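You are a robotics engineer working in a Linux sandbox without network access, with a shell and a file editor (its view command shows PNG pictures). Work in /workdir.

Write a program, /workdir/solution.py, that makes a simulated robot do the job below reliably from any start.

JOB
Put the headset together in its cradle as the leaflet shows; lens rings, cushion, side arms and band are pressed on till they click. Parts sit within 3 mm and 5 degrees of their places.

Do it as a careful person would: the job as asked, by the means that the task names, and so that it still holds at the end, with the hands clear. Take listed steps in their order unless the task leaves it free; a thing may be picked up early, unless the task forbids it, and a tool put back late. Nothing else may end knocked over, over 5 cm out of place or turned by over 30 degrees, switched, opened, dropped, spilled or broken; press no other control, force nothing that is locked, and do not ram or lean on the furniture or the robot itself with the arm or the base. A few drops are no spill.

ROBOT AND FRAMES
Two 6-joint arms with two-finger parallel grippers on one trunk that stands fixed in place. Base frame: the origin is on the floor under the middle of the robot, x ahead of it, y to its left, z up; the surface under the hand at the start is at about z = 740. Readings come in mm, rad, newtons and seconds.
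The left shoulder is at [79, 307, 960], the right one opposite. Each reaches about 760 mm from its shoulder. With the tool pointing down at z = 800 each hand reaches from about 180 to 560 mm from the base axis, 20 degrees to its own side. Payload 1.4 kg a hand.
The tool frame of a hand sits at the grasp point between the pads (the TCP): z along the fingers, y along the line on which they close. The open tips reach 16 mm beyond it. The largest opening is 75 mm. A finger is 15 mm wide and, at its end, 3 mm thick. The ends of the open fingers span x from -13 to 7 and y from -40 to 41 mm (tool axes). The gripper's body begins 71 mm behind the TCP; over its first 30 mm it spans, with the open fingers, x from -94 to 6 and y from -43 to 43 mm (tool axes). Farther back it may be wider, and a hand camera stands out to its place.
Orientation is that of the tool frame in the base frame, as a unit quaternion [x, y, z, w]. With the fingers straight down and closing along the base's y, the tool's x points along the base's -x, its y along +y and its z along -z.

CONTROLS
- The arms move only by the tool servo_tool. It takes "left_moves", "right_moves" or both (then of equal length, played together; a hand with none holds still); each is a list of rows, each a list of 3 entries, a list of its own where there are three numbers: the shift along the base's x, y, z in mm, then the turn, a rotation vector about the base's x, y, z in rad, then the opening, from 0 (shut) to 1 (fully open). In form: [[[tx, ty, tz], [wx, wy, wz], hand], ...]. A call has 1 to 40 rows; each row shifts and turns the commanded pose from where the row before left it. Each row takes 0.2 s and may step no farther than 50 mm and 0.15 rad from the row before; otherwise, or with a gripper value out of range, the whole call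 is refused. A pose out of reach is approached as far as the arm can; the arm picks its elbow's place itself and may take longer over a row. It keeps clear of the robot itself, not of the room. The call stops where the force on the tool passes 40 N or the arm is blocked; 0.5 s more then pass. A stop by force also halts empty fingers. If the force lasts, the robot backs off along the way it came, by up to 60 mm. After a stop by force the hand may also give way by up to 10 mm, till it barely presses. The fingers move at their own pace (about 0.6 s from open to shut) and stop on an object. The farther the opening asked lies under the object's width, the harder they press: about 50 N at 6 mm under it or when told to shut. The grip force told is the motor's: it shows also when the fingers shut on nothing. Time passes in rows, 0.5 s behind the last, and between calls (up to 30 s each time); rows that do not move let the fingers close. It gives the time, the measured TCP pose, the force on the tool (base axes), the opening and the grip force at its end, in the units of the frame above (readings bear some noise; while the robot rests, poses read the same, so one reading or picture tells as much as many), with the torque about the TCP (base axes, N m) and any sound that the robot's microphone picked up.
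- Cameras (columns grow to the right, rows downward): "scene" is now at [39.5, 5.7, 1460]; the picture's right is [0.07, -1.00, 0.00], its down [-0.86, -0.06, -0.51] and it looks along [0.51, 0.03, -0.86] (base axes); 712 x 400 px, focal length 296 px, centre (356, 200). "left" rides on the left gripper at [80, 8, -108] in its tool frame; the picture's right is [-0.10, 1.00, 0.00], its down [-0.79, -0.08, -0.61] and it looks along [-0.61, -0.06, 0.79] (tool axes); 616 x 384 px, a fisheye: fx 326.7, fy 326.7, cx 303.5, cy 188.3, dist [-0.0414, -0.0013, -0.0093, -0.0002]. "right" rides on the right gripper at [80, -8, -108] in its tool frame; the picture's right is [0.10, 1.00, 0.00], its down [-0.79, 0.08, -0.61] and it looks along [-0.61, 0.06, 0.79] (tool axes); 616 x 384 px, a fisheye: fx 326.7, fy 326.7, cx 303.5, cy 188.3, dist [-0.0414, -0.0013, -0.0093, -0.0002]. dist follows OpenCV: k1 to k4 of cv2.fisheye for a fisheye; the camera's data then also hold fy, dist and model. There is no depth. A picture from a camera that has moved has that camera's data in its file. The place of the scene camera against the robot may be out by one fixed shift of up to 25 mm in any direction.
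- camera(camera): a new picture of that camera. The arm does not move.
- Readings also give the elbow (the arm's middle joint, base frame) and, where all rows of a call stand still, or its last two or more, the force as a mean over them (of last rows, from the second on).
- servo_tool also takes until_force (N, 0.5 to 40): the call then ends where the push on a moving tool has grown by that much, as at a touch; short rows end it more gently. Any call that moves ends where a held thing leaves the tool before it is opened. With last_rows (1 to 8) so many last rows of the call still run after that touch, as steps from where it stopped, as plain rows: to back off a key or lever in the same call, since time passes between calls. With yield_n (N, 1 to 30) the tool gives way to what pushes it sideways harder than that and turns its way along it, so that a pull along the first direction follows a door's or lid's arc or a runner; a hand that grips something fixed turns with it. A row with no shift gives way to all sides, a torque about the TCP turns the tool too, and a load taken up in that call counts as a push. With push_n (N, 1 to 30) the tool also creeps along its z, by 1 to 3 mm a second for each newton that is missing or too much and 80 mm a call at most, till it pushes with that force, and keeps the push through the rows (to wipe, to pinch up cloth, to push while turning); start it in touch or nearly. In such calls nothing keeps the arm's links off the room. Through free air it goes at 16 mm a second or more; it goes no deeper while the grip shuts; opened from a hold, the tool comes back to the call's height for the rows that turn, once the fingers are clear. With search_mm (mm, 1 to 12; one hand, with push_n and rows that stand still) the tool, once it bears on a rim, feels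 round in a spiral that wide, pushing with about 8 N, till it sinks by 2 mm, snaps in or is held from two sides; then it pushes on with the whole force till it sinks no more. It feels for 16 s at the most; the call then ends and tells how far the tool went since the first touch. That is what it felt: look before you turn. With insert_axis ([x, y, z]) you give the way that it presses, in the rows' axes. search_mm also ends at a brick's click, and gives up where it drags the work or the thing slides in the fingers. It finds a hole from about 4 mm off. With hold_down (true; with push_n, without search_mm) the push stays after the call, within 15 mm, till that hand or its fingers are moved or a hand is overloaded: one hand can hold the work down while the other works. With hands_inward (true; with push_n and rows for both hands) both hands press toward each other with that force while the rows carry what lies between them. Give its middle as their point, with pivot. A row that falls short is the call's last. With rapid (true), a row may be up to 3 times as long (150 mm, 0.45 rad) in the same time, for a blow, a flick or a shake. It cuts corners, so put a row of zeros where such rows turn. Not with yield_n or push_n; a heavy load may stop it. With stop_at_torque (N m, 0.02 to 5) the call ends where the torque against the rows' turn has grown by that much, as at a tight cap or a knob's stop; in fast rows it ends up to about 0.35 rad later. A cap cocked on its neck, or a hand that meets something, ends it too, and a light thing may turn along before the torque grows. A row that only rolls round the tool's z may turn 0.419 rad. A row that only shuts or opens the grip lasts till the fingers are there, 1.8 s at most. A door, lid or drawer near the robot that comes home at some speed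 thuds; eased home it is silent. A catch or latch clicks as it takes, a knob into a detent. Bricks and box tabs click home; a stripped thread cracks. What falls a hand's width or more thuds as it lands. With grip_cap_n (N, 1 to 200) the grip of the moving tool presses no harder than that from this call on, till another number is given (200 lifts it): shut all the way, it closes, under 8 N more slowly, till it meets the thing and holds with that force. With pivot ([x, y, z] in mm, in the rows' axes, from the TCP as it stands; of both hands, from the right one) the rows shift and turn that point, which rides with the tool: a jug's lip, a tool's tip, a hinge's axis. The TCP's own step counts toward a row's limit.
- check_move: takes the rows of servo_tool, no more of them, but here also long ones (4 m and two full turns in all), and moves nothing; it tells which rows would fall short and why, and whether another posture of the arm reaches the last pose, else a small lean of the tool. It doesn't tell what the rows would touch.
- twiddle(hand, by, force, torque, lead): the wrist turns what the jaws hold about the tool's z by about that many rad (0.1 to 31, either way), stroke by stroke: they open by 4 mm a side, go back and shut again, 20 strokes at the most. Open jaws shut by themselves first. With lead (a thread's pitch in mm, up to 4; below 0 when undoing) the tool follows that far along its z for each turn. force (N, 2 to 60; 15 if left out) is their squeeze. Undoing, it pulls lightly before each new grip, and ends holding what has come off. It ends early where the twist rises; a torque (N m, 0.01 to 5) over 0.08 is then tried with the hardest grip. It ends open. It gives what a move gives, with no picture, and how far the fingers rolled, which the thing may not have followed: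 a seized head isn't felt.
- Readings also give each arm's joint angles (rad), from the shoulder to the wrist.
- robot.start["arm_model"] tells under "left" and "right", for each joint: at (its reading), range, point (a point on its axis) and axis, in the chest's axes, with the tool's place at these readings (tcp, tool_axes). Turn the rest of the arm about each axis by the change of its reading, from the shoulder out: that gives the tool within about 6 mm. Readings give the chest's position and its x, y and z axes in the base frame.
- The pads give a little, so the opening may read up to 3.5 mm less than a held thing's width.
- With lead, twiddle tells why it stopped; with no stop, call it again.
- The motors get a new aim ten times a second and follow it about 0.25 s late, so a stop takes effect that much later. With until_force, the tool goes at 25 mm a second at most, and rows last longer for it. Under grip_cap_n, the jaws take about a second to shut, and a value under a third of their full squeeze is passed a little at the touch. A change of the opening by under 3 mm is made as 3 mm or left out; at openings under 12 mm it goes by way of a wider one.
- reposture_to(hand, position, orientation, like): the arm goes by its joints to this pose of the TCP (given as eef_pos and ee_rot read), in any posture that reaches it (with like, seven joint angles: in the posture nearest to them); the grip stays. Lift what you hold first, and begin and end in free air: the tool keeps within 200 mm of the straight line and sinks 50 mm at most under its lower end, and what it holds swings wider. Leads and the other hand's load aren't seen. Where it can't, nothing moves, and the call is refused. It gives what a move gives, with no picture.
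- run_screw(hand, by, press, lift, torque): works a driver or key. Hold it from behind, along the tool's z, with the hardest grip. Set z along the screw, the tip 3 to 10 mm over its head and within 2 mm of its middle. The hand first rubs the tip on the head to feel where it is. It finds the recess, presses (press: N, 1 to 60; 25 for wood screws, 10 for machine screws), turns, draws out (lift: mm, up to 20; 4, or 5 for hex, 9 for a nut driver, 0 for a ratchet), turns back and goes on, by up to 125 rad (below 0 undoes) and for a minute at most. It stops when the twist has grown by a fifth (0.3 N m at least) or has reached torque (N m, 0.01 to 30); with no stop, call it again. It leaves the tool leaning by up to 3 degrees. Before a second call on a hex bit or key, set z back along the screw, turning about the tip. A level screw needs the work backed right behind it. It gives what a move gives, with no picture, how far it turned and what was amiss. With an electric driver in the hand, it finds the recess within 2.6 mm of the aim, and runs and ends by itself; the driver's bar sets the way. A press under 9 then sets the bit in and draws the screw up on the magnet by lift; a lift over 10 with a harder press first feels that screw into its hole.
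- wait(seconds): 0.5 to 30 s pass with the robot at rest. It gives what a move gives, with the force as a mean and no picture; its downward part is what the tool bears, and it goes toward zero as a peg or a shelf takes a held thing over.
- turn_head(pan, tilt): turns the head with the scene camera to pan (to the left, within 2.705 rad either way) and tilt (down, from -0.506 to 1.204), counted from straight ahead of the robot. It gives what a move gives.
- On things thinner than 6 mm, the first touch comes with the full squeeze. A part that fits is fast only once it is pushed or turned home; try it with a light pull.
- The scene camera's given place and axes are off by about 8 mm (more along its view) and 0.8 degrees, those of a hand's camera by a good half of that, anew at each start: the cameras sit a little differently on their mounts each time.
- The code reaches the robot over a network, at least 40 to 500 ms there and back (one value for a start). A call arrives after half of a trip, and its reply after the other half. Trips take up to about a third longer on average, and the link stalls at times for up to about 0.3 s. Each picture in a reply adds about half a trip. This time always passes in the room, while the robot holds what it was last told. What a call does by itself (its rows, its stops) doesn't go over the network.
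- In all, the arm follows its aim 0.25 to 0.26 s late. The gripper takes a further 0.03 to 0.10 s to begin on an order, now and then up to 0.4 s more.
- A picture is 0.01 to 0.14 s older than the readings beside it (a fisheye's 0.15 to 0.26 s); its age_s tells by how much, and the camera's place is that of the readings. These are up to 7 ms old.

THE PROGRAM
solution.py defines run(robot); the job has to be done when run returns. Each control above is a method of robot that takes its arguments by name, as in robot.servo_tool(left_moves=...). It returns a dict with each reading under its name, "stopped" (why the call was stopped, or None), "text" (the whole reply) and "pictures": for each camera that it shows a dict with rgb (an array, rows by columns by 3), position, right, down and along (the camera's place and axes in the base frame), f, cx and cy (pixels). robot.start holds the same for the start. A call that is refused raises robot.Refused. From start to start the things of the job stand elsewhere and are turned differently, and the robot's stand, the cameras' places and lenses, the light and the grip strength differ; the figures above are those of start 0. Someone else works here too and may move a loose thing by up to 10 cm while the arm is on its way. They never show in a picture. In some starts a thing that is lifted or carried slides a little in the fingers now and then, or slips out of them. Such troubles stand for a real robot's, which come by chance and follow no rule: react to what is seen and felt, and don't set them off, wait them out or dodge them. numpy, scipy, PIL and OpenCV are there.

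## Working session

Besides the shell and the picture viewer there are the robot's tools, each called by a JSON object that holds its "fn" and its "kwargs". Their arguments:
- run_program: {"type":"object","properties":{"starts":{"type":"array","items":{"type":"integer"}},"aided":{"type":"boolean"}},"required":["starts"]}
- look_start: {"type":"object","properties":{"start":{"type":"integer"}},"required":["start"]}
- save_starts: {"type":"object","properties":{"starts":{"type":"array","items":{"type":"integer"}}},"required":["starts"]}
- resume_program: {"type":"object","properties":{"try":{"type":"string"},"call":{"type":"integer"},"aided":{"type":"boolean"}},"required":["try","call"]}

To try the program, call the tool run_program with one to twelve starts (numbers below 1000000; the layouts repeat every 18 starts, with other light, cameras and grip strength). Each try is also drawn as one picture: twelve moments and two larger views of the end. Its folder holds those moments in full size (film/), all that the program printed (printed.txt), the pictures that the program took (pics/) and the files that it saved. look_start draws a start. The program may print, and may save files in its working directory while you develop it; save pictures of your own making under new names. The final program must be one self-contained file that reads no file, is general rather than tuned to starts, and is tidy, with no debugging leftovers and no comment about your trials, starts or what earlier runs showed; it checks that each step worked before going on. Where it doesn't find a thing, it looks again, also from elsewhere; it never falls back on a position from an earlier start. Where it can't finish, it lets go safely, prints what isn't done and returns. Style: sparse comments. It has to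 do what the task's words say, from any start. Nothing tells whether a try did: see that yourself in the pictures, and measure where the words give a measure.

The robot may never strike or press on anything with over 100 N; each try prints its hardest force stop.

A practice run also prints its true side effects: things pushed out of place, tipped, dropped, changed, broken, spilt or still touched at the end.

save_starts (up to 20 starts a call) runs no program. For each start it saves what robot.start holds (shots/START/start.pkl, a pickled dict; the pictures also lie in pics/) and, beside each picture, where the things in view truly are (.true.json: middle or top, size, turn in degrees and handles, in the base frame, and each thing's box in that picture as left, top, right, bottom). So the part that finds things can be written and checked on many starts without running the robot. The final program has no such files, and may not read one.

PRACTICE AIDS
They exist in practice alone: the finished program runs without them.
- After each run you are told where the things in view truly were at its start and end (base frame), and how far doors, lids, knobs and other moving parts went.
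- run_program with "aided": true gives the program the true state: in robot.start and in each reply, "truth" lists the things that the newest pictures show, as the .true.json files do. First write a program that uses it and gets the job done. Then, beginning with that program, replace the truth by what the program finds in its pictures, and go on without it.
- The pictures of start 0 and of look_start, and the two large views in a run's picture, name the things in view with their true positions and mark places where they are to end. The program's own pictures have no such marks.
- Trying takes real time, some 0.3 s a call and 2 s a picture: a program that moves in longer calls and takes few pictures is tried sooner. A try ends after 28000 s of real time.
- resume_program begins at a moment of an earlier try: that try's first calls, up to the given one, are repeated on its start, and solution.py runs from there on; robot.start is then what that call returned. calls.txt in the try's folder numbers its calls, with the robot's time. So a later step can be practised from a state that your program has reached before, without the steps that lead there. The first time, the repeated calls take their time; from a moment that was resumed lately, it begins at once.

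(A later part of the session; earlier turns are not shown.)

```bash
cd /workdir; cat src/d_arm.py src/e_plan.py
```

```text
from c_vision import *
#CUT

# ---------------------------------------------------------------- arms

OPEN = 75.0
PARK = np.array([1.3, -0.2, 1.75, 1.45, 0, 0])
MOUNT = {'left': pose([80, 7.9, -107.6], Rotation.from_rotvec([-0.496, -0.548, 1.603])),
         'right': pose([80, -7.9, -107.6], Rotation.from_rotvec([-0.534, -0.485, 1.417]))}

# The true tool is off its reading by joint offsets and a shift, by a part that varies with posture, and by play.
OFFSET_DOUBT = np.diag(np.r_[np.array([2.5, 1, 1.2, 2, 2.2, 2]) * DEG, 15, 15, 3] ** 2)
BEND_DOUBT, PLAY_DOUBT = spread(2.5, 0.5), spread(0.9, 0.2)

# The joints' stiffness (N mm per rad), and how far friction leaves them behind their command (rad).
STIFFNESS = np.array([80, 80, 80, 10, 10, 10]) * 1e3
DRAG = np.array([3, 11, 8, 7, 6, 6]) / 1e3


def nearness(a, b):
    return np.exp(-0.5 * (((a[:, None] - b) / [0.9, 0.5, 0.6, 0.8, 0.8, 1.2]) ** 2).sum(-1))


def finger_points(width):
    z = np.array([15.5, 11, 6, 0, -7, -15, -25, -37, -49, -60])
    back, inner, outer = (np.interp(z, FINGER[:, 0], FINGER[:, k]) for k in (1, 2, 3))
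    front = np.full(len(z), 6.6)
    rows = [(front, inner), (front, outer), (back, inner), (back, inner + 2.8), ((front + back) / 2, (inner + outer) / 2 + 1.4)]
    one = np.vstack([np.c_[x, y + width / 2, z] for x, y in rows])
    return np.vstack([one, one * [1, -1, 1]])


# Spheres (x, y, z, radius) round the gripper's body, its camera and the wrist.
HAND = np.array([(x, y, -82, 17) for x in (-80, -56, -32, -8) for y in (-32, -11, 11, 32)] +
                [(-44, 0, -125, 45), (-44, 0, -165, 42), (15, 0, -120, 20), (50, 0, -120, 20), (88, 0, -119, 27)])


class Arm:
    def __init__(self, robot, name):
        self.robot, self.name, self.sign = robot, name, 1 if name == 'left' else -1
        axis = robot.start['arm_model'][name]['point'][0]
        self.shoulder = shift(np.add(robot.start['chest position'], [axis[0], axis[1], 0]))
        self.park = PARK * [self.sign, 1, 1, 1, 1, 1]
        self.tool = Body(None, np.eye(4))
        self.eye = Body(None, MOUNT[name], self.tool)
        self.offsets, self.sightings, self.held = np.zeros(9), [], None
        self.opening, self.width, self.snaps = OPEN, -9., 0
        self.read(robot.start)
        self.command, self.sag = self.q, np.zeros(6)

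    def read(self, reply):
        self.reply = reply
        angles = np.delete(reply[self.name + '_joint angles'], 2) - [0, 0, 0, 0, np.pi / 2, 0]
        self.q = angles * [-self.sign, 1, 1, 1, self.sign, self.sign]
        self.tool.pose = nudge(self.forward(self.q), self.bend(self.q))
        if abs(reply[self.name + '_width'] - self.width) > 0.2:
            self.width = reply[self.name + '_width']
            self.tool.mesh = Mesh(hand_solids(self.width, self.sign), 1.5)

    def forward(self, q):
        return shift(self.offsets[6:]) @ self.shoulder @ links(q + self.offsets[:6])[-1]

    def solve(self, T):
        return joints(inv(shift(self.offsets[6:]) @ self.shoulder) @ T) - self.offsets[:6]

    def aim(self, T):
        return self.solve(nudge(T, -self.bend(self.solve(T))))

    def sensitivity(self, Q):
        J = jacobian(Q + self.offsets[:6])
        return np.concatenate([J, np.broadcast_to(np.eye(6, 3), (len(Q), 6, 3))], -1).reshape(-1, 9)

    def bend(self, q):
        if not self.sightings:
            return np.zeros(6)
        near = nearness(q[None], np.array([s[0] for s in self.sightings]))[0]
        return BEND_DOUBT @ (near @ self.weights) + near[-1] ** 4 * PLAY_DOUBT @ self.weights[-1]

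    def kernel(self, Q):
        J = self.sensitivity(Q)
        return J @ OFFSET_DOUBT @ J.T + np.kron(nearness(Q, Q), BEND_DOUBT) + np.kron(np.eye(len(Q)), PLAY_DOUBT)

    def doubt(self):
        """Covariance of the tool's true pose where the arm now stands."""
        K = self.kernel(np.array([self.q] + [s[0] for s in self.sightings]))
        return K[:6, :6] - K[:6, 6:] @ self.gain @ K[6:, :6] if self.sightings else K

    def learn(self, weight, pull):
        """Takes in a sighting of the tool's true pose, as in Gaussian process regression."""
        self.sightings = self.sightings[-59:] + [(self.q, self.tool.pose, weight, pull)]
        Q, seen, weights, pulls = (np.array(x) for x in zip(*self.sightings))
        W = block_diag(*weights)
        for _ in range(2):
            J = self.sensitivity(Q)
            spreader = inv(W @ self.kernel(Q) + np.eye(len(W)))
            alpha = spreader @ (W @ (gap(self.forward(Q), seen).ravel() + J @ self.offsets) + pulls.ravel())
            self.offsets = OFFSET_DOUBT @ J.T @ alpha
        self.gain, self.weights = spreader @ W, alpha.reshape(-1, 6)
        self.read(self.reply)

    def grip_doubt(self, slip=1.):
        """Covariance, in the tool's axes, of where a slip between the pads may leave the held part."""
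        lever = np.eye(6)
        lever[:3, 3:] = np.cross(self.held.local[:3, 3], np.eye(3))
        return slip ** 2 * lever @ spread([2.5, 0.6, 2.5], [1.2, 3, 1.2]) @ lever.T

    def spheres(self, q, width):
        """Spheres round the fingers, then round the rest of the hand and the arm, for many postures."""
        frames = [shift(self.offsets[6:]) @ self.shoulder @ F for F in links(q + self.offsets[:6])]
        fingers = finger_points(width)
        shoulder, elbow, wrist = (frames[k][..., None, :3, 3] for k in (1, 2, 3))
        t = np.linspace(0, 1, 6)[:, None]
        centres = [apply(frames[-1], np.vstack([fingers, HAND[:, :3]])), elbow + t * (wrist - elbow),
                   shoulder + t[2:5] * (elbow - shoulder)]
        return np.concatenate(centres, -2), np.r_[np.zeros(len(fingers)), HAND[:, 3], np.full(9, 45)]

    def send(self, commands, **options):
        """Commands these joint angles, one set to a row; tells whether the arm could follow them."""
        for i in range(0, len(commands), 40):
            T = links(np.vstack([self.command, commands[i:i + 40]]))[-1]
            rows = [[e[:3].tolist(), e[3:].tolist(), self.opening / OPEN] for e in gap(T[:-1], T[1:])]
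            self.read(self.robot.servo_tool(**{self.name + '_moves': rows}, **options))
            self.snaps += self.reply['text'].count('snap')
            if 'heard' in self.reply['text']: note('  heard', self.reply['heard'])
            if self.reply['stopped'] or 'out of reach' in self.reply['text']:
                note('  !!', self.name, [l[:150] for l in self.reply['text'].split('\n') if 'out of reach' in l], self.reply['stopped'])
                self.command, self.sag = self.q, np.zeros(6)
                return False
            self.command = commands[i:i + 40][-1]
        return True

    def ramp(self, command, rows=1, hold=0):
        e = gap(links(self.command)[-1], links(command)[-1])
        rows = max(rows, int(max(norm(e[:3]) / 30, np.abs(command - self.command).sum() / 0.12)) + 1)
        return self.send(np.linspace(self.command, command, rows + 1)[np.r_[1:rows + 1, [rows] * hold].astype(int)])

    def play(self, path):
        """Runs the arm through these postures in free air, leading each joint by its friction."""
        path, start = np.array(path), self.q
        way, lead = np.diff(np.vstack([start, path]), axis=0), []
        for k in range(len(path)):
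            moving = np.abs(way[max(k - 2, 0):k + 1].sum(0)) > 0.002
            lead.append(np.where(moving, DRAG * np.sign(way[max(k - 2, 0):k + 1].sum(0)), lead[-1] if lead else 0))
        fade = np.maximum(1 - np.arange(1, len(path) + 1) / min(len(path), 4), 0)[:, None]
        done = self.send(path + self.sag + lead + fade * (self.command - start - self.sag))
        if done:
            self.sag = self.sag + 0.4 * (lead[-1] != 0) * np.clip(path[-1] - self.q, -0.05, 0.05)
        return done

    def line(self, T, step=8.):
        e = gap(self.tool.pose, T)
        n = int(max(norm(e[:3]) / step, norm(e[3:]) / 0.06)) + 1
        return self.play([self.aim(nudge(self.tool.pose, e * t)) for t in np.arange(1, n + 1) / n])

    def settle(self, T, points, tolerance, slack=1.5, tries=5):
        """Works against the joints' friction till these points of the tool are where pose T puts them."""
        for k in range(tries + 1):
            miss = apply(T, points) - apply(self.tool.pose, points)
            low = miss[:, 2].mean()
            note('     settle', miss.mean(0), self.sag * 1000)
            if norm(miss[:, :2]).max() < tolerance and np.abs(miss[:, 2]).max() < slack:
                return True
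            if k == tries or not self.line(shift(0, 0, -low * (abs(low) < slack / 2)) @ T):
                return False

    def leaning(self, T, force, point):
        """The command at which the tool, held up at pose T, presses with this force on a point."""
        q = self.aim(T)
        wrench = np.r_[force, np.cross(point - T[:3, 3], force)]
        return q + self.sag + wrench @ jacobian(q + self.offsets[:6]) / STIFFNESS

    def rock(self, size):
        """Rocks the wrist about its command, which frees a part that binds."""
        t = np.arange(1, 13)[:, None] * np.pi / 6
        return self.send(self.command + size * (np.sin(2 * t) * [0, 0, 0, 1, 0, 0] + np.sin(t) * [0, 0, 0, 0, 0.8, 0]))

    def grip(self, opening, rows=1, **options):
        self.opening = float(np.clip(opening, 0, OPEN))
        return self.send(np.tile(self.command, (rows, 1)), **options)


def room(q):
    """How far postures are from the nearest joint limit, in rad."""
    return np.minimum(q - LOW - [0, 0, 0.3, 0, 0, 0], HIGH - q).min(-1)


def strain(q):
    """A cost for postures near the limits, a stretched arm above all."""
    return 0.15 / (np.maximum(room(q), 0) + 0.1) + 0.5 / np.maximum(q[..., 2] - KINK, 0.1) ** 2


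def box_distance(points, T, size):
    d = np.abs(apply(inv(T), points)) - (size[0] - size[3], size[1] - size[3], size[2])
    side = norm(np.maximum(d[..., :2], 0)) + np.minimum(np.maximum(d[..., 0], d[..., 1]), 0) - size[3]
    return np.hypot(np.maximum(side, 0), np.maximum(d[..., 2], 0)) + np.minimum(np.maximum(side, d[..., 2]), 0)


BENCH = box(150, 430, 0, 905)


class Obstacles:
    """The table, the robot's bench, things, and the other arm in some postures. The fingers may touch one thing."""

    def __init__(self, things, other=None, postures=None, touch=None):
        self.boxes = [(b.pose @ T, size, b is touch) for b in things for T, size in b.kind.boxes] + [(*BENCH, False)]
        self.balls = np.zeros((0, 4))
        if other:
            centres, radii = other.spheres(np.atleast_2d(other.q if postures is None else postures), other.width)
            keep = (radii > 0) | (np.arange(len(radii)) % 3 == 0)
            self.balls = np.vstack([np.c_[c[keep], np.maximum(radii[keep], 5)] for c in centres])

    def distance(self, points, radii=0., fingers=0, pad=0.):
        """The least distance of each set of spheres, of which the first few are fingers; exact up to 60 mm."""
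        radii = np.broadcast_to(radii, points.shape[1])
        least = np.minimum((points[..., 2] - radii).min(1) - TABLE, 60)
        low, high = (points - radii[:, None]).min(1), (points + radii[:, None]).max(1)

        def near(middle, extent):
            return np.flatnonzero(norm(np.maximum(np.maximum(low - middle, middle - high) - extent, 0)) < least)

        for T, size, touched in self.boxes:
            i, k = near(T[:3, 3], np.abs(T[:3, :3]) @ size[:3]), fingers * touched
            least[i] = np.minimum(least[i], (box_distance(points[i, k:], T, size) - radii[k:]).min(1, initial=60))
        for ball in self.balls:
            i = near(ball[:3], ball[3] + pad)
            least[i] = np.minimum(least[i], (norm(points[i] - ball[:3]) - radii).min(1) - ball[3] - pad)
        return least

    def clearance(self, arm, q, width, load=None):
        centres, radii = arm.spheres(q, width)
        least = self.distance(centres, radii, (radii == 0).sum(), 50)
        own = norm(centres[:, :-9] - arm.shoulder[:3, 3]) - radii[:-9] - 70
        if load is not None:
            least = np.minimum(least, self.distance(apply(arm.forward(q), load), pad=15))
        return np.minimum(least, own.min(1))


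def route(arm, goal, obstacles, margin):
    """Postures, one to a row, that lead to the goal clear of the obstacles, slowly where they are near."""
    load = arm.held and apply(arm.held.local, arm.held.mesh.P[::len(arm.held.mesh.P) // 120 + 1])
    width = max(arm.width, arm.opening)
    ends = obstacles.clearance(arm, np.array([arm.q, goal]), width, load)

    def lifted(q, a):
        return np.clip(q + a * np.array([0, -1, 0.25, 0.75, 0, 0]), np.minimum(q, LOW + 0.1), np.maximum(q, HIGH - 0.1))

    def dense(corners, step):
        Q = np.vstack([np.linspace(a, b, 40) for a, b in zip(corners, corners[1:])])
        e = gap(*(lambda T: (T[:-1], T[1:]))(links(Q)[-1]))
        s = np.r_[0, np.cumsum(np.maximum(norm(e[:, :3]), 280 * norm(e[:, 3:])) + 1e-9)]
        t = np.linspace(0, s[-1], int(s[-1] / step) + 2)
        return np.stack([np.interp(t, s, x) for x in Q.T], -1), t

    rng = np.random.default_rng(0)
    lifts = (0, 0.08, 0.16, 0.3, 0.5)
    ways = [[arm.q, lifted(arm.q, a), lifted(goal, b), goal] for a in lifts for b in lifts]
    ways.sort(key=lambda way: np.abs(np.diff(way, axis=0)).sum())
    for k in range(150):
        a, b = rng.choice(lifts[:3], 2)
        via = lifted((arm.q + goal) / 2, rng.uniform(0, 0.7)) + rng.normal(size=6) * (0.1 + k / 400)
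        ways.append([arm.q, lifted(arm.q, a), np.clip(via, LOW + 0.4, HIGH - 0.1), lifted(goal, b), goal])
    for way in ways:
        Q, s = dense(way, 12)
        clear = obstacles.clearance(arm, Q, width, load)
        if (clear >= np.minimum(margin, np.minimum(ends[0] + 0.15 * s, ends[1] + 0.15 * (s[-1] - s)) - 1)).all():
            pace = np.minimum(np.clip(0.7 * clear, 7, 36), 10 + 0.5 * np.minimum(s, s[-1] - s))
            time = np.r_[0, np.cumsum(np.diff(s) / np.minimum(pace[1:], pace[:-1]))]
            rows = np.linspace(0, time[-1], int(time[-1]) + 2)[1:]
            return np.stack([np.interp(rows, time, x) for x in Q.T], -1)
from d_arm import *
#CUT

# ---------------------------------------------------------------- grasps and views

DOWN = turn('y', np.pi)


def low_grasp(x, y, heading, tilt):
    """Fingers on either side of a low wall, leaning along it, their tips just above its foot."""
    z = 2.5 + 3.5 * np.cos(tilt) + max(5.1 * np.sin(tilt), -7.1 * np.sin(tilt))
    return shift(x, y, z) @ turn('z', heading) @ turn('y', -tilt) @ DOWN @ shift(-1.5, 0, -12)


def ring_grasps():
    return [(low_grasp(0, 0, 0, t * DEG), 46.8, (t / 30) ** 2) for t in range(-25, 46, 5)]


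def rim_grasps(width):
    wall = grow(RIM, -3.55)
    sites = [(*(wall[i] + wall[i + 1]) / 2, np.arctan2(*(wall[i + 1] - wall[i])[::-1]), 0.) for i in (28, 30)]
    sites += [(x, y, 0., 0.3) for x, y in ((0, 41.45), (-38, -41.45), (38, -41.45))]
    for sx, sy, a in [(sx, sy, a * DEG) for sx in (-1, 1) for sy in (-1, 1) for a in (25, 45, 65)]:
        n = np.array([sx * np.cos(a), sy * np.sin(a)])
        sites.append((*(np.array([53.1 * sx, 17.1 * sy]) + 24.35 * n), np.arctan2(n[0], -n[1]), 1.2))
    return [(low_grasp(x, y, heading + flip, t * DEG), width, cost + (t / 30) ** 2)
            for x, y, heading, cost in sites for flip in (0, np.pi) for t in range(-20, 46, 5)]


def grasps_round(site, depth, width, cost):
    return [(site @ turn('y', -t * DEG) @ DOWN @ shift(1, 0, -depth), width, cost + (t / 70) ** 2)
            for t in np.arange(-135, 136, 7.5)]


class Handling:
    """How a part is taken and put on: its grasps, how wide the fingers open, and how deep it engages."""

    def __init__(self, grasps, gape, engage, hover, guides, snaps):
        self.grasps, self.widths, self.costs = (np.array(x) for x in zip(*grasps))
        self.gape, self.engage, self.hover, self.guides, self.snaps = gape, engage, hover, np.array(guides, float), snaps


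PINS = [(-PIN, 0, 0), (PIN, 0, 0)]
HANDLING = {
    RING: Handling(ring_grasps(), 14, 9.2, 30, [(0, 0, 0)], 1),
    SPACER: Handling(rim_grasps(7.1), 16, 21, 38, PINS, 0),
    CUSHION: Handling(rim_grasps(9.), 16, 9, 26, PINS, 1),
    SIDE_ARM: Handling(grasps_round(shift(0, 0, 82) @ turn('z', np.pi / 2), 5, 8.8, 0) +
                       grasps_round(shift(0, 0, 82), 5, 24.1, 0.5) + grasps_round(shift(0, 0, 82), 12.5, 24.1, 2),
                       14, 23.9, 68, [(0, -9, 0), (0, 9, 0)], 1),
    BAND: Handling(grasps_round(shift(0, 0, 97), 5, 42.6, 0) +
                   [g for flip in (1, -1) for g in grasps_round(shift(0, 0, 89) @ turn('x', flip * np.pi / 2), 3, 39, 2)],
                   18, 28, 44, [(-94.4, 0, 0), (94.4, 0, 0)], 1)}


def withdrawn(kind, T):
    """The tool's pose just clear of a part that it grasps at T."""
    if kind in (SIDE_ARM, BAND):
        return T @ shift(0, 0, -55)
    return shift(0, 0, 22 + kind.mesh.V[:, 2].max()) @ T


def rate_tools(arm, kind, tools, widths, obstacles, gape, rise):
    """The cost of each tool pose on a part, with the way in and the lift; infinite where it can't be done."""
    back = withdrawn(kind, tools)
    Q = arm.solve(np.stack([tools, 0.7 * tools + 0.3 * back, back, shift(0, 0, rise) @ tools]))
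    cost = np.where(room(Q).min(0) > 0.05, strain(Q).max(0), np.inf)
    for width in np.unique(widths):
        ok = np.isfinite(cost) & (widths == width)
        if ok.any():
            centres, radii = arm.spheres(Q[:, ok].reshape(-1, 6), width + gape)
            tips = (radii == 0) & (np.arange(len(radii)) % 10 < 5)
            tight, wide = (obstacles.distance(centres[:, k], radii[k], (radii[k] == 0).sum()).reshape(4, -1).min(0)
                           for k in (tips, ~tips))
            cost[ok] += np.where((tight > 1) & (wide > 6), 2 / np.maximum(tight, 1) + 12 / np.maximum(wide, 1), np.inf)
    return cost


def rate(arm, part, T, index, obstacles, gape, rise):
    """The cost of each of these grasps on the part at pose T, and the tool's pose for it."""
    handling = HANDLING[part.kind]
    tools = T @ part.kind.alike[:, None] @ handling.grasps[index]
    cost = rate_tools(arm, part.kind, tools, handling.widths[index], obstacles, gape, rise)
    best = cost.argmin(0), np.arange(len(index))
    return cost[best], tools[best]


def viewpoints(arm, points, obstacles, blockers, distances, merit):
    """Postures from which the hand camera sees these points, best first; merit rates the direction of the view."""
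    az, el, distance, roll = (x.ravel() for x in np.meshgrid(np.arange(-180, 180, 15) * DEG, np.arange(20, 71, 10) * DEG,
                                                             distances, np.arange(-90, 91, 22.5) * DEG))
    ahead = np.c_[np.cos(el) * np.cos(az), np.cos(el) * np.sin(az), -np.sin(el)]
    eyes = shift(points.mean(0) - distance[:, None] * ahead) @ turn('z', az) @ turn('y', np.pi / 2 + el) @ \
        turn('z', roll + np.pi / 2) @ turn('x', -0.3)
    Q = arm.solve(eyes @ inv(arm.eye.local))
    seen = apply(inv(eyes), points)
    framed = (np.abs(seen[..., 0]) < 0.85 * seen[..., 2]) & (np.abs(seen[..., 1] / seen[..., 2] + 0.35) < 0.25)
    i = np.flatnonzero((room(Q) > 0.1) & (framed.mean(1) > 0.5))
    cost = 0.4 * strain(Q[i]) + distance[i] / 100 + 0.1 * np.abs(Q[i] - arm.q).sum(1) - merit(ahead[i]) - 4 * framed[i].mean(1)
    i, cost = i[np.argsort(cost)[:1500]], np.sort(cost)[:1500]
    clear = obstacles.clearance(arm, Q[i], OPEN)
    i, cost, clear = i[clear > 22], cost[clear > 22], clear[clear > 22]
    t = np.linspace(0.12, 0.95, 14)[:, None, None, None]
    sight = points + t * (eyes[i, None, :3, 3] - points)
    free = blockers.distance(np.moveaxis(sight, 0, 2).reshape(-1, len(t), 3)).reshape(len(i), len(points)) > 2
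    return Q[i[np.argsort(cost + 15 / clear + 4 * (1 - free.mean(1)))]]
```

```bash
cd /workdir; cat src/f_job.py
```

```text
from e_plan import *
#CUT

# ---------------------------------------------------------------- the job

STANDING = np.eye(4)
EVERYWHERE = [(x, y) for x in np.arange(220, 900, 64) for y in np.arange(-704, 750, 64)]
HEAD_DOUBT = spread(14, 0.8)
SEATS = [(RING, [shift(x, LENS[1], FACE) for x in (-LENS[0], LENS[0])]),
         (SPACER, [shift(0, 0, FACE)]),
         (CUSHION, [shift(0, 0, FACE + 12)]),
         (SIDE_ARM, [shift(x, 0, 30.4) for x in (-SOCKET, SOCKET)]),
         (BAND, [shift(0, 0, 30.4 + TONGUE)])]


def around(body, radius):
    steps = np.arange(-3, 4) * 56.
    return [body.pose[:2, 3] + (x, y) for x in steps for y in steps if np.hypot(x, y) <= radius]


def overlap(a, b):
    points = apply(a.pose, a.mesh.P[::5])
    return np.mean(np.min([box_distance(points, b.pose @ T, size) for T, size in b.kind.boxes], 0) < 1) > 0.25


def find(picture, kind, spots, scene, doubt, lies=(STANDING,)):
    """The pose at which a thing of this kind best explains the picture, or None."""
    best = 1.25, None
    for lie in lies:
        bodies = [(merit, Body(kind, T)) for merit, T in scan(picture, kind, lie, spots) if merit > 0.5]
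        for merit, body in [x for x in bodies if not any(b.kind and overlap(x[1], b) for b in scene)][:3]:
            jiggle([Outline(picture, body, scene + [body])], body, doubt, body.pose)
            fit = Fit({body: doubt})
            for reaches in ((5, 3), (2, 2)):
                outline = Outline(picture, body, scene + [body])
                fit.refine([outline], reaches)
            share, count = support([outline])
            note('   find', kind.name, round(merit, 2), round(share, 2), count, body.pose[:3, 3])
            if count > 12 and merit + share > best[0]:
                best = merit + share, body.pose
    return best[1]


class Job:
    def __init__(self, robot):
        self.robot = robot
        self.arms = [Arm(robot, 'left'), Arm(robot, 'right')]
        self.things, self.visor = [], None
        self.head_error = np.eye(4)

    def other(self, arm):
        return self.arms[arm is self.arms[0]]

    def scene(self, *without):
        return [b for b in self.things if not any(x in without for x in b.chain())] + [a.tool for a in self.arms]

    def obstacles(self, arm, touch=None):
        return Obstacles([b for b in self.things if b is not arm.held], self.other(arm), touch=touch)

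    def travel(self, arm, goal, touch=None):
        for margin in (28, 14):
            path = route(arm, goal, self.obstacles(arm, touch), margin)
            if path is not None:
                if not arm.play(path):
                    raise Trouble(f'the {arm.name} arm was stopped on its way: {arm.reply["stopped"]}')
                return
        raise Trouble(f'no free way for the {arm.name} arm')

    def park(self, arm):
        if np.abs(arm.q - arm.park).max() > 0.15:
            self.travel(arm, arm.park)

    def picture(self, arm):
        return Picture(self.robot.camera(camera=arm.name)['pictures'][arm.name], arm.eye)

    # ---- seeing

    def head_picture(self, pan=0., tilt=1.):
        self.robot.turn_head(pan=pan, tilt=tilt)
        data = self.robot.camera(camera='scene')['pictures']['scene']
        given = pose(data['position'], Rotation.from_matrix(np.c_[data['right'], data['down'], data['along']]))
        return Picture(data, Body(None, self.head_error, Body(None, given)))

    def survey(self):
        for arm in self.arms:
            self.park(arm)
        wanted = [FULL_CRADLE, LEAFLET, SPACER, CUSHION, BAND, FULL_BLOCK, REST, RING, RING]
        picture = self.head_picture()
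        for kind in list(wanted):
            T = find(picture, kind, EVERYWHERE, self.scene(), spread([4, 4, 8], [0.7, 0.7, 4]))
            if T is not None:
                wanted.remove(kind)
                self.things.append(Body({FULL_BLOCK: BLOCK, FULL_CRADLE: CRADLE}.get(kind, kind), T))
                if kind is FULL_CRADLE:
                    self.things.append(Body(VISOR, np.eye(4), self.things[-1]))
                if kind is FULL_BLOCK:
                    self.things += [Body(SIDE_ARM, slot, self.things[-1]) for slot in SLOTS]
        if wanted:
            note('not found', [k.name for k in wanted])
        self.cradle, self.visor = self.things[:2]
        loose = [b for b in self.things if b.parent is None]
        rise = np.median([b.pose[2, 3] - TABLE for b in loose])
        for b in loose:
            b.pose = shift(*b.pose[:2, 3], TABLE) @ turn('z', np.arctan2(b.pose[1, 0], b.pose[0, 0]))
        doubt = {picture.eye: HEAD_DOUBT, **{b: self.lying(b, 15, 5) for b in loose}}
        fit = Fit(doubt)
        for reaches in ((6, 4), (3, 2, 2)):
            outlines = [Outline(picture, b, self.scene()) for b in self.things]
            fit.refine(outlines, reaches)
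        self.head_error = picture.eye.local
        self.seen([picture], outlines)

    def seen(self, pictures, outlines):
        pass

    def lying(self, body, mm, degrees):
        if body.kind is BAND:
            return spread([mm, mm, 3], [0.5, 2, degrees], body.pose)
        return spread([mm, mm, 0.2], [0.1, 0.1, degrees])

    def study(self, pictures, arms, extra=None, rough=(), loaded=None):
        """Fits the hands and the things near them to these pictures; gives each thing's support and edge count."""
        scene = self.scene()
        doubt = {arm.tool: arm.doubt() + (arm is loaded) * spread(3, 0.8) for arm in arms}
        targets = [b for b in self.things if b.kind is not LEAFLET and
                   min(norm(b.middle - p.eye.pose[:3, 3]) for p in pictures) < 480]
        for b in targets:
            if b is self.visor:
                doubt[b] = spread([0.5, 0.5, 0.05], [0.03, 0.03, 0.3])
            elif b.parent is None and b is not self.cradle:
                doubt[b] = self.lying(b, 6, 3)
            elif b.parent and b.parent.kind is BLOCK:
                doubt[b] = spread(0.4, [0.8, 0.8, 1.5])
        holders = [arm for arm in self.arms if arm.held in targets]
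        for arm in holders:
            doubt[arm.held] = turned(arm.held_doubt + arm.grip_doubt(0.15), arm.tool.pose)
        doubt.update(extra or {})
        before = {b: b.local for b in doubt}
        for body in rough:
            seen = [body] if body.kind else [self.visor, self.cradle]
            jiggle([Outline(p, b, scene) for p in pictures for b in seen if body.kind or p.eye.parent is body],
                   body, doubt[body], body.pose)
        fit = Fit(doubt)
        for reaches in ((7, 5, 4), (3, 2, 2)):
            outlines = [Outline(p, b, scene) for p in pictures for b in targets]
            fit.refine(outlines, reaches)
            if reaches[0] > 3:
                targets = [b for b in targets if support([o for o in outlines if o.body is b])[0] > 0.35]
        result = {b: support([o for o in outlines if o.body is b]) for b in self.things}
        self.seen(pictures, outlines)
        for b in doubt:
            if b.kind and result[b][0] < 0.55:
                b.local = before[b]
        for arm in holders:
            if result[arm.held][0] >= 0.55:
                arm.held_doubt = turned(fit.doubt(arm.held), inv(arm.tool.pose))
        for arm in arms:
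            if arm is not loaded:
                arm.learn(*fit.lesson(arm.tool))
        note('  study', {b.kind.name[:6]: (round(s, 2), n) for b, (s, n) in result.items() if n and (b.parent or b is self.cradle)},
             *[gap(before[a.tool], a.tool.pose) / [1, 1, 1, DEG, DEG, DEG] for a in arms])
        return result

    def view(self, arm, points, distances=(220, 270), merit=lambda ahead: 0., obstacles=None, blockers=None):
        obstacles = obstacles or self.obstacles(arm)
        for q in viewpoints(arm, points, obstacles, blockers or obstacles, distances, merit)[:4]:
            path = route(arm, q, self.obstacles(arm), 28)
            if path is not None:
                arm.play(path)
                return True
        return False

    def calibrate(self, arm):
        """Finds how the camera sits on the hand, from the fingers, and how the arm is off, from the visor."""
        arm.opening = 40.
        self.travel(arm, arm.solve(shift(340, 330 * arm.sign, 960) @ turn('y', -0.15) @ DOWN))
        picture, doubt = self.picture(arm), spread([3, 3, 5], 0.2, arm.eye.pose)

        def fingers():
            outline = Outline(picture, arm.tool, [arm.tool])
            return [outline.only(outline.open & (outline.points[:, 2] > -55) & (outline.points[:, 0] > -55))]

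        fit = Fit({arm.eye: doubt})
        jiggle(fingers(), arm.eye, doubt, arm.eye.pose)
        for reaches in ((6, 4), (3, 2, 2)):
            fit.refine(fingers(), reaches)
        self.seen([picture], fingers())
        note('mount', arm.name, gap(MOUNT[arm.name], arm.eye.local) / [1, 1, 1, DEG, DEG, DEG], support(fingers()))
        arm.opening = OPEN
        corners = apply(self.visor.pose, level(oblong(100, 50), 40))
        base = unit((self.visor.middle - arm.shoulder[:3, 3]) * [1, 1, 0])
        for swing, steep, distance in ((0, 0.9, 300), (0.6, 0.6, 240), (-0.6, 0.6, 240)):
            wish = apply(turn('z', swing), base * np.cos(steep)) - UP * np.sin(steep)
            if not self.view(arm, corners, [distance], lambda ahead: 15 * ahead @ wish):
                continue
            picture = self.picture(arm)
            if not arm.sightings:
                T = find(picture, FULL_CRADLE, around(self.visor, 85), [arm.tool], spread([8, 8, 12], [3, 3, 4]))
                if T is None:
                    continue
                arm.tool.pose = self.visor.pose @ inv(T) @ arm.tool.pose
            self.study([picture], [arm], rough=[arm.tool])
        note('offsets', arm.offsets[:6] / DEG, arm.offsets[6:])
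        self.park(arm)

    def spot(self, arm, part):
        """Looks for a part near where it was last seen."""
        body = part.parent or part
        kind = body.kind
        if body is not part:
            riders = [moved(s, b.local) for b in self.things if b.parent is body for s in b.kind.solids]
            kind = Kind(kind.name, kind.solids + riders, [], kind.tone, 1)
        picture = self.picture(arm)
        T = find(picture, kind, around(body, 130), self.scene(body), spread([3, 3, 3], [1, 1, 4]))
        if T is None:
            return False
        T = shift(*T[:2, 3], body.pose[2, 3]) @ turn('z', np.arctan2(T[1, 0], T[0, 0]))
        body.pose = min(T @ body.kind.alike, key=lambda A: norm(gap(A, body.pose)[3:])) if body is part else T
        return self.study([picture], [arm])[part][0] > 0.55

    # ---- handling

    def options(self, part, seats, arms):
        """Ways to take the part and put it on a seat at one go: (cost, arm, part, grasp, tool pose, seat)."""
        handling, found = HANDLING[part.kind], []
        index = np.arange(len(handling.grasps))
        for arm in arms:
            taking, tools = rate(arm, part, part.pose, index, Obstacles(self.things, touch=part), handling.gape, 28)
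            for seat in seats:
                placed = Body(part.kind, self.visor.pose @ seat)
                obstacles = Obstacles([b for b in self.things if b is not part] + [placed], touch=placed)
                putting, goals = rate(arm, part, placed.pose, index, obstacles, 8, handling.hover)
                cost = taking + handling.costs + putting
                k = cost.argmin()
                found.append((cost[k], arm, part, k, tools[k], seat, goals[k]))
        return found

    def take(self, arm, part, k, tool):
        handling = HANDLING[part.kind]
        grip = inv(part.pose) @ tool
        arm.opening = handling.widths[k] + handling.gape
        self.travel(arm, arm.aim(withdrawn(part.kind, tool)))
        arm.grip(arm.opening)
        if self.study([self.picture(arm)], [arm], rough=[part])[part][0] < 0.55:
            return False
        tool = part.pose @ grip
        tip = np.array([[0, 0, 12.]])
        arm.settle(withdrawn(part.kind, tool), tip, 2, 4, 2)
        back = withdrawn(part.kind, tool)
        arm.line(nudge(tool, 0.12 * gap(tool, back)))
        arm.settle(tool, tip, 1.5, 1.5, 4)
        note('  at grasp', gap(tool, arm.tool.pose) / [1, 1, 1, DEG, DEG, DEG], arm.reply[arm.name + '_contact_force'])
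        arm.grip(0)
        note('  width', arm.width, handling.widths[k], arm.reply[arm.name + '_finger_force'], gap(tool, arm.tool.pose) / [1, 1, 1, DEG, DEG, DEG])
        part.ride(arm.tool)
        part.local = shift(0, -apply(part.local, apply(grip, np.zeros(3)))[1], 0) @ part.local
        arm.held = part
        arm.held_doubt = arm.grip_doubt()
        expected = part.local
        arm.line(shift(0, 0, 30) @ arm.tool.pose, 5)
        note('  lifted', arm.width, arm.reply['stopped'])
        self.expected = expected
        return True

    def put_on(self, arm, part, seat, aim):
        handling, helper = HANDLING[part.kind], self.other(arm)
        seat = min(seat @ part.kind.alike, key=lambda T: norm(gap(self.visor.pose @ T @ inv(part.local), aim)[3:]))
        rest = [b for b in self.things if b is not part]

        def goal():
            return self.visor.pose @ seat

        def above(height):
            return shift(0, 0, height) @ goal() @ inv(part.local)

        def miss():
            return gap(goal(), part.pose)

        def look(**options):
            result = self.study([self.picture(a) for a in arms], arms, **options)
            note('   seen', miss() / [1, 1, 1, DEG, DEG, DEG], result[part], gap(self.expected, part.local) / [1, 1, 1, DEG, DEG, DEG] if arm.held else '')

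        postures = [arm.aim(T) for T in (above(handling.hover), above(0), withdrawn(part.kind, above(0)))]
        self.travel(arm, postures[0])
        own = unit(goal()[:3, 3] - apply(above(handling.engage), arm.eye.local[:3, 3]))
        marks = np.vstack([apply(shift(0, 0, h) @ goal(), handling.guides)
                           for h in (handling.engage + 4, handling.hover, handling.hover + 0.4 * part.mesh.V[:, 2].max())])
        watching = self.view(helper, marks, (220, 260, 300, 340, 380), lambda ahead: 3 * norm(np.cross(ahead, own)) + 2 * ahead[:, 2],
                             Obstacles(self.things, arm, postures), Obstacles(rest, arm, postures[:2]))
        note('  watching', watching, helper.eye.pose[:3, 3] - goal()[:3, 3])
        arms = [arm, helper] if watching else [arm]
        look(rough=[helper.tool, part] if watching else [part])
        guides = apply(part.local, handling.guides)
        arm.line(above(handling.engage + 6), 5)
        arm.settle(above(handling.engage + 6), guides, 1.5, 3, 3)
        look()
        arm.settle(above(handling.engage + 4), guides, 1.5, 2.5, 3)
        sag, offset = arm.sag, np.zeros(6)
        arm.line(above(handling.engage - 3), 2)
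        arm.sag = sag

        def lean(height, force, rows=2):
            T = nudge(shift(0, 0, height) @ goal(), offset)
            arm.ramp(arm.leaning(T @ inv(part.local), -force * UP, T[:3, 3]), rows)
            note('   lean', height, force, miss() / [1, 1, 1, DEG, DEG, DEG], arm.reply[arm.name + '_contact_force'])

        for step in range(14):
            lean(handling.engage - 3, 3)
            look(loaded=arm)
            if apply(inv(self.visor.pose) @ part.pose, handling.guides)[:, 2].max() < seat[2, 3] + handling.engage - 2:
                break
            e = miss() * [1, 1, 0, 1, 1, 1]
            offset = np.clip(offset - e - np.r_[unit(e[:2]), 0, 0, 0, 0], -np.r_[10, 10, 0, .05, .05, .05], np.r_[10, 10, 0, .05, .05, .05])
        offset *= 0.3
        height = miss()[2]
        while height > 0:
            height = max(height - 7, 0)
            lean(height, 3, 3)
        arm.rock(0.02)
        look(loaded=arm)
        if handling.snaps:
            arm.snaps = 0
            for force in (10, 15, 20, 25, 30):
                lean(0, force)
                arm.rock(0.03)
                if arm.snaps >= handling.snaps:
                    break
            look(loaded=arm, rough=[arm.tool])
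        lean(0, 0, 5)
        look(loaded=arm, rough=[arm.tool])
        arm.grip(arm.width + 8)
        note('  opened', miss() / [1, 1, 1, DEG, DEG, DEG])
        arm.held = None
        part.parent, part.local = self.visor, seat
        arm.line(withdrawn(part.kind, arm.tool.pose), 6)
        look(extra={part: spread(2, 2)}, rough=[part])

    def fit_next(self, kind, seats):
        parts = [b for b in self.things if b.kind is kind and b.parent is not self.visor]
        cost, arm, part, k, tool, seat, aim = min((o for p in parts for o in self.options(p, seats, self.arms)), key=lambda o: o[0])
        note(kind.name, arm.name, cost, k)
        if cost > 99:
            raise Trouble('no plan')
        self.park(self.other(arm))
        arm.opening = OPEN
        self.view(arm, apply(part.pose, part.mesh.P[::len(part.mesh.P) // 12]), blockers=Obstacles([b for b in self.things if b is not part]))
        if not self.spot(arm, part):
            raise Trouble('lost')
        cost, arm, part, k, tool, seat, aim = min(self.options(part, seats, [arm]), key=lambda o: o[0])
        if not self.take(arm, part, k, tool):
            raise Trouble('not taken')
        self.x = arm, part, seat, aim
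        self.checkpoint('held')
        self.put_on(arm, part, seat, aim)

    def checkpoint(self, tag):
        pass

    def free(self, kind, seats):
        taken = [b.local[:3, 3] for b in self.things if b.kind is kind and b.parent is self.visor]
        return [s for s in seats if all(norm(s[:3, 3] - t) > 20 for t in taken)]

    def begin(self):
        self.survey()
        for arm in self.arms:
            self.calibrate(arm)

    def work(self):
        for kind, seats in SEATS:
            while self.free(kind, seats):
                self.checkpoint('next')
                self.fit_next(kind, self.free(kind, seats))
        for arm in self.arms:
            self.park(arm)


def run(robot):
    job = Job(robot)
    job.begin()
    job.work()
```

```bash
cd /workdir; ls pics | head -50; ls runs; ls dev; cat nv nt; cat dev/ov.py; cat dev/calls.py; ls shots; ./nv 018 197 | head -150
```

```text
leaf.png
s.png
s1.png
s2.png
sc0.png
sc1.png
sc2.png
002_start1
003_start0
004_start15
005_start16
006_start0
006_start12
006_start2
006_start8
008_start0
008_start1
008_start2
008_start3
008_start4
008_start5
008_start6
008_start7
008_start8
009_start10
009_start11
009_start12
009_start13
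009_start14
009_start15
009_start16
009_start17
009_start9
010_start2
011_start2
012_start2
013_start2
014_start2
015_start2
016_start2
017_start2
018_start2
fake
__pycache__
an1.py
an2.py
an3.py
ba.py
ba0.py
ba2.py
calls.py
crop.py
exp1.py
exp2.py
exp3.py
exp4.py
exp5.py
fake.py
fing.py
fing2.py
fing3.py
fst.pkl
fst2.pkl
jt.py
kerr.py
kin.py
lag.py
mdl.py
ov.py
plot.py
rect.py
runner.py
sheet.py
sol.py
st.pkl
st2.pkl
stiff.py
t5.py
t6.py
tones.pkl
tones.py
tplan.py
treach.py
tscan.py
tv.py
vis.py
worlds.pkl
xlib.py
#!/bin/bash
W=${W:-150} /workdir/nt $1 ${2:-0} "${3:-settle|find|study|lifted|at grasp|checkpoint}" | sed -e 's/(\([01]\.[0-9][0-9]\)[0-9]*,/(\1/' -e 's/\. / /g' -e 's/\.\]/]/g' -e 's/\.00//g'
#!/bin/bash
# nt RUN [from-call] [exclude-regex]
f=$(ls -d /workdir/runs/$1* | head -1)/notes.txt
awk -F'[][]' -v n=${2:-0} '!/^\[/ || $2>=n' $f | grep -v -E "${3:-   find|study}" | sed -e "s/'//g" -e 's/  */ /g' -e 's/\[ /[/g' | cut -c1-${W:-220}
import sys,glob,cv2,numpy as np
run=glob.glob(f'/workdir/runs/{sys.argv[1]}*')[0]; sc=float(sys.argv[2]); cols=int(sys.argv[3]); ims=[]
for n in sys.argv[4:]:
    for f in sorted(glob.glob(f'{run}/ov/{int(n.split("_")[0]):03d}_{n.split("_")[1] if "_" in n else "*"}.jpg')):
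        im=cv2.resize(cv2.imread(f),None,fx=sc,fy=sc,interpolation=cv2.INTER_AREA); cv2.putText(im,f[-9:-4],(5,20),0,0.7,(0,255,255),2); ims.append(im)
H=max(i.shape[0] for i in ims); W=max(i.shape[1] for i in ims)
S=np.zeros((H*((len(ims)+cols-1)//cols),W*cols,3),np.uint8)
for i,im in enumerate(ims): S[i//cols*H:i//cols*H+im.shape[0],i%cols*W:i%cols*W+im.shape[1]]=im
cv2.imwrite('/workdir/pics/s.png',S)
import sys,glob,pickle,numpy as np
np.set_printoptions(precision=1,suppress=True,linewidth=220,legacy='1.25')
def load(prefix):
    run=glob.glob(f'/workdir/runs/{prefix}*')[0]; f=open(run+'/calls.pkl','rb'); out=[pickle.load(f)]
    while True:
        try: out.append(pickle.load(f))
        except EOFError: break
    return out
if __name__=='__main__':
    C=load(sys.argv[1]); base=set(C[0].keys())
    for i,c in enumerate(C[1:],1):
        name,kw,r=c
        lines=[l for l in r['text'].split('\n') if not l.startswith(('clock','left_','right_','chest','head pan','left joints','right joints'))]
        if name!='camera' and (lines or r['stopped']): print(i,name,{k:v for k,v in kw.items() if 'moves' not in k},r['stopped'],lines,[k for k in r if k not in base and 'mean' not in k and 'allow' not in k])
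0
1
10
11
12
13
14
15
16
17
18
19
2
20
21
22
23
24
25
26
27
28
29
3
30
31
32
33
34
35
4
5
6
7
8
9
[197] seen [0.3 0 1 -0.2 0.1 -0.2] (0.87 1005) 
[197] side arm right 2.82 22
[207] width 8.10 8.80 60.20 [-1.4 -0.5 -1.2 -0.1 0.1 -0.1]
[210] watching True [-0.2 282.3 171.1]
[212] seen [8 0.8 72.4 0.4 -5.8 -0.8] (0.56 144) [-12 0.1 0.9 0.4 -6 1.2]
[216] seen [1.1 0.3 27.1 0.1 -0.2 -0.4] (0.38 107) [-12 0.1 0.9 0.4 -6 1.2]
[218] lean 20.90 3 [0.7 0.4 26 0.2 -0.2 0 ] [-0.9, -0.9, 3.5]
[220] seen [1.2 0.3 27 0.3 -0.4 0 ] (0.40 104) [-12 0.1 0.9 0.4 -6 1.2]
[221] lean 20.90 3 [0.6 0.7 26 0.1 -0.3 0 ] [0.7, 0.3, 3.8]
[223] seen [1.2 0.4 27 0.2 -0.4 0 ] (0.46 103) [-12 0.1 0.9 0.4 -6 1.2]
[224] lean 20.90 3 [0.2 1.5 26 0.1 -0.3 0.2] [2.8, 0.5, 3.5]
[226] seen [1.2 0.4 27 0.2 -0.4 0 ] (0.39 104) [-12 0.1 0.9 0.4 -6 1.2]
[227] lean 20.90 3 [-0 0.5 25.9 0.1 -0.1 0.1] [-1.0, -0.8, 1.7]
[229] seen [1.2 0.4 27 0.2 -0.4 0 ] (0.40 105) [-12 0.1 0.9 0.4 -6 1.2]
[230] lean 20.90 3 [-0.4 1.3 26.2 0.1 -0.1 0.1] [-1.0, -1.1, 1.6]
[232] seen [1.2 0.2 27.2 0.1 -0.3 -0.1] (0.51 103) [-12 0.1 0.9 0.4 -6 1.2]
[233] lean 20.90 3 [-0.2 1.4 26.4 -0 0.1 0.1] [-0.9, -0.8, 1.6]
[235] seen [1 0.4 27.2 -0.1 -0 -0.1] (0.38 97) [-12 0.1 0.9 0.4 -6 1.2]
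[236] lean 20.90 3 [0.3 0.6 26.4 -0 0.1 -0.1] [0.6, -0.2, 1.9]
[238] seen [1 0.4 27.2 -0.1 -0 -0.1] (0.45 110) [-12 0.1 0.9 0.4 -6 1.2]
[239] lean 20.90 3 [0.3 -0.1 25.7 -0.1 0.1 0.2] [1.9, 2.3, 5.3]
[241] seen [1 0.5 27.2 -0.1 -0.1 0.1] (0.54 111) [-12 0.1 0.9 0.4 -6 1.2]
[242] lean 20.90 3 [1 -0.8 26.6 -0 0 0.1] [2.4, 1.3, 3.9]
[244] seen [1.2 0.7 27.3 0.1 -0.6 0 ] (0.57 112) [-12.2 0.4 0.9 0.3 -6.5 1.4]
[245] lean 20.90 3 [-0 -0.7 26 0.1 0.2 0 ] [-4.2, -1.5, 1.2]
[247] seen [0.8 0.7 27.7 0.1 -0.3 -0.1] (0.55 110) [-12.5 0.6 0.6 0.3 -6.8 1.6]
[248] lean 20.90 3 [0.6 -0.8 26.7 0.2 0.4 -0.1] [-2.5, -0.7, 0.7]
[250] seen [0.9 0.7 27.5 0.2 0.2 -0 ] (0.52 111) [-12.5 0.6 0.6 0.3 -6.8 1.6]
[251] lean 20.90 3 [0.8 -1.2 26.7 0.3 0.4 -0.2] [-0.5, 0.3, 2.8]
[253] seen [0.8 0.6 27.5 0.3 0.3 -0 ] (0.52 111) [-12.5 0.6 0.6 0.3 -6.8 1.6]
[254] lean 20.90 3 [0.4 -0.3 26.7 0.3 0.4 -0.1] [1.0, 1.3, 5.0]
[256] seen [0.8 0.6 27.6 0.3 0.3 -0 ] (0.53 111) [-12.5 0.6 0.6 0.3 -6.8 1.6]
[257] lean 20.90 3 [0.3 -0.4 26.2 0.3 0.4 -0.1] [3.4, 2.4, 5.0]
[259] seen [0.9 0.6 27.5 0.3 0.3 0 ] (0.53 110) [-12.5 0.6 0.6 0.3 -6.8 1.6]
[260] lean 20.54 3 [-0 0.6 25.9 0.3 0.2 0.1] [2.8, 1.6, 5.4]
[261] lean 13.54 3 [0.4 1.4 26.2 0.3 -0 0.1] [2.4, 0.8, 8.7]
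[262] lean 6.54 3 [-0.3 1 25.3 0.3 -0.1 0.1] [-1.2, -0.8, 10.3]
[263] lean 0 3 [-0.4 1 24.8 0.3 -0.1 0.1] [2.1, 1.2, 13.2]
[266] seen [1.5 0.9 27.6 0.4 -1.2 0.5] (0.50 111) [-12.5 0.6 0.6 0.3 -6.8 1.6]
[267] lean 0 10 [-0.6 0.6 23.5 0.3 -0.7 0.5] [0.0, -0.9, 18.8]
[269] lean 0 15 [-0.4 0.3 22.1 0.4 -0.5 0.6] [-5.4, -2.4, 21.2]
[271] lean 0 20 [-2.5 -0.8 19.5 0.1 0 0.5] [-2.5, -1.6, 24.8]
[273] lean 0 25 [-5 -1.5 13.5 -0.1 0.6 0.4] [-0.2, -0.3, 29.0]
[275] !! right [] stopped in row 2 (right hand): the arm was blocked; the commanded pose is now the measured one
[275] lean 0 30 [5.1 3.2 26.5 0.8 -1.8 0.6] [-0.2, 0.6, 3.2]
[278] seen [5.7 2.6 27.6 0.6 -1.9 0.4] (0.43 109) [-12.5 0.6 0.6 0.3 -6.8 1.6]
[279] lean 0 0 [4.6 2.5 24.4 0.5 -1.5 0.5] [-0.7, -1.7, 12.2]
[281] seen [5.9 2.6 27.5 0.5 -1.8 0.4] (0.39 110) [-12.5 0.6 0.6 0.3 -6.8 1.6]
[282] opened [-12.3 -6.3 -7.8 -1.5 2.4 0.3]
[285] seen [0 0 0 0 0 0] (0.0, 0) 
[285] side arm left 2.67 25
[297] width 7.90 8.80 59.30 [0.1 0.8 0.1 -0 0.5 0.3]
[300] watching True [-12.2 -276.5 179 ]
[302] seen [-2.9 -5.3 69.5 -0.9 -0 -4.2] (0.72 151) [-0.8 -1.2 -1.3 3.2 -0.2 2 ]
[306] seen [0.5 2.8 28 0 0.2 0.1] (0.65 107) [-0.6 -0.9 -1.5 3 -0.1 2 ]
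[309] lean 20.90 3 [-0.2 -0.6 21.6 0.1 0.1 -0.2] [1.2, -0.9, 2.8]
[311] seen [-0.4 -0.9 21.4 0.2 0.3 0 ] (0.71 96) [-0.4 -0.7 -1.7 2.7 0 1.9]
[312] lean 14.35 3 [-0.4 -0.1 20.6 0.1 0 -0 ] [-1.4, -0.2, 6.1]
[313] lean 7.35 3 [1.4 -1.4 19.3 0.1 -0.6 -0.5] [-2.7, 1.7, 8.1]
[314] lean 0.35 3 [2.2 -0.1 18.7 0.5 -0.9 -0.5] [-5.0, 2.1, 11.9]
[315] lean 0 3 [2.4 0.3 18.8 0.5 -0.9 -0.4] [-4.0, 1.5, 12.1]
[318] seen [0.4 -0.3 20.8 1.4 -1.3 0.3] (0.68 97) [-0.2 -0.4 -2.2 2.3 0.4 1.8]
[319] lean 0 10 [-1.1 -0.6 15.5 1.3 -0.7 -0.6] [-8.3, 1.4, 20.1]
[320] heard snap
[322] seen [-2.2 -0.8 -0.5 0.2 0.5 -0.9] (0.68 74) [0.3 -0.6 -2.8 2.4 0.5 1.6]
[323] lean 0 0 [-2.5 1.4 1.1 0.3 0.5 -0.7] [0.3, 0.7, 0.6]
[325] seen [-1.3 -1 -0 -0 -0.1 -1.1] (0.70 73) [0.4 -0.7 -3.1 2.4 0.8 1.4]
[326] heard snap
[326] opened [-2.5 1.8 1.4 0.1 0.7 -0.3]
[329] seen [0.5 -0.4 -0.3 -0.2 0.2 -0.2] (0.85 121) 
[329] band right 3.58 26
[343] width 41.60 42.60 59.90 [1.5 -0 0.1 0.2 -0.2 0 ]
[347] watching True [-243.5 141.5 157.5]
[349] seen [-11.9 -13.6 27.5 -6.4 1.3 -2.1] (0.53 490) [0 0 0 0 0 0]
[355] seen [3.1 -10.9 28 -2.6 -0.4 -2 ] (0.0, 0) [0 0 0 0 0 0]
[360] lean 25 3 [-1.1 -8 18.5 -1.4 1 -1 ] [-3.6, -2.2, -1.1]
[362] seen [2.1 -9 20.5 -3.4 0.2 -0.8] (0.61 468) [-1.2 -0.6 0.1 0.1 -0.2 -0.5]
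[363] lean 25 3 [-1.4 -7 13.5 -0.5 1.3 -1 ] [0.0, -2.5, -0.1]
[365] seen [-0.5 -8.5 13.8 -2.7 1.1 -0.9] (0.65 464) [-1.5 -0.6 0.4 0.1 0.4 -0.5]
[366] lean 6.80 3 [-2.3 -5.5 2.6 -0.4 1.5 -0.8] [2.5, -1.4, 2.4]
[367] lean 0 3 [-1.9 -3.2 1.2 0.2 1.2 -0.4] [-0.2, -2.2, 2.1]
[370] seen [-3.8 -1.5 0.1 -0.3 1.6 0.3] (0.71 462) [-1.8 -0.7 0.7 0.1 0.4 -0.5]
[371] lean 0 10 [-0.3 -1.5 -3.6 0.7 1.2 -0.1] [1.5, -1.9, 7.4]
[373] lean 0 15 [-1.9 -0.6 -15.8 0.4 2.2 0.1] [-0.3, -2.4, 8.5]
[375] lean 0 20 [-7.2 -15.5 -31.6 -2.4 4.5 -1.3] [-2.5, -5.2, 12.8]
[377] lean 0 25 [-8.9 -22.6 -36 -2.9 5.2 -1.8] [-1.5, -7.3, 15.3]
[379] lean 0 30 [-14.4 -37.6 -45.7 -5.1 7.5 -2.7] [1.3, -9.9, 22.4]
[382] seen [-17.1 -46.3 -51.4 -6.1 8.7 -3.7] (0.0, 0) [-1.8 -0.7 0.7 0.1 0.4 -0.5]
[383] lean 0 0 [-6.8 -34.9 -32.3 -5.2 4.9 -3.6] [4.8, -5.7, 0.0]
[385] seen [-9.1 -38.8 -30.8 -5.7 5.4 -3.6] (0.0, 0) [-1.8 -0.7 0.7 0.1 0.4 -0.5]
[386] opened [-2.6 8.8 -8.5 1.5 0.4 1.4]
[389] seen [0 0 0 0 0 0] (0.0, 0) 
[391] end 1083s real, 50s cpu
```

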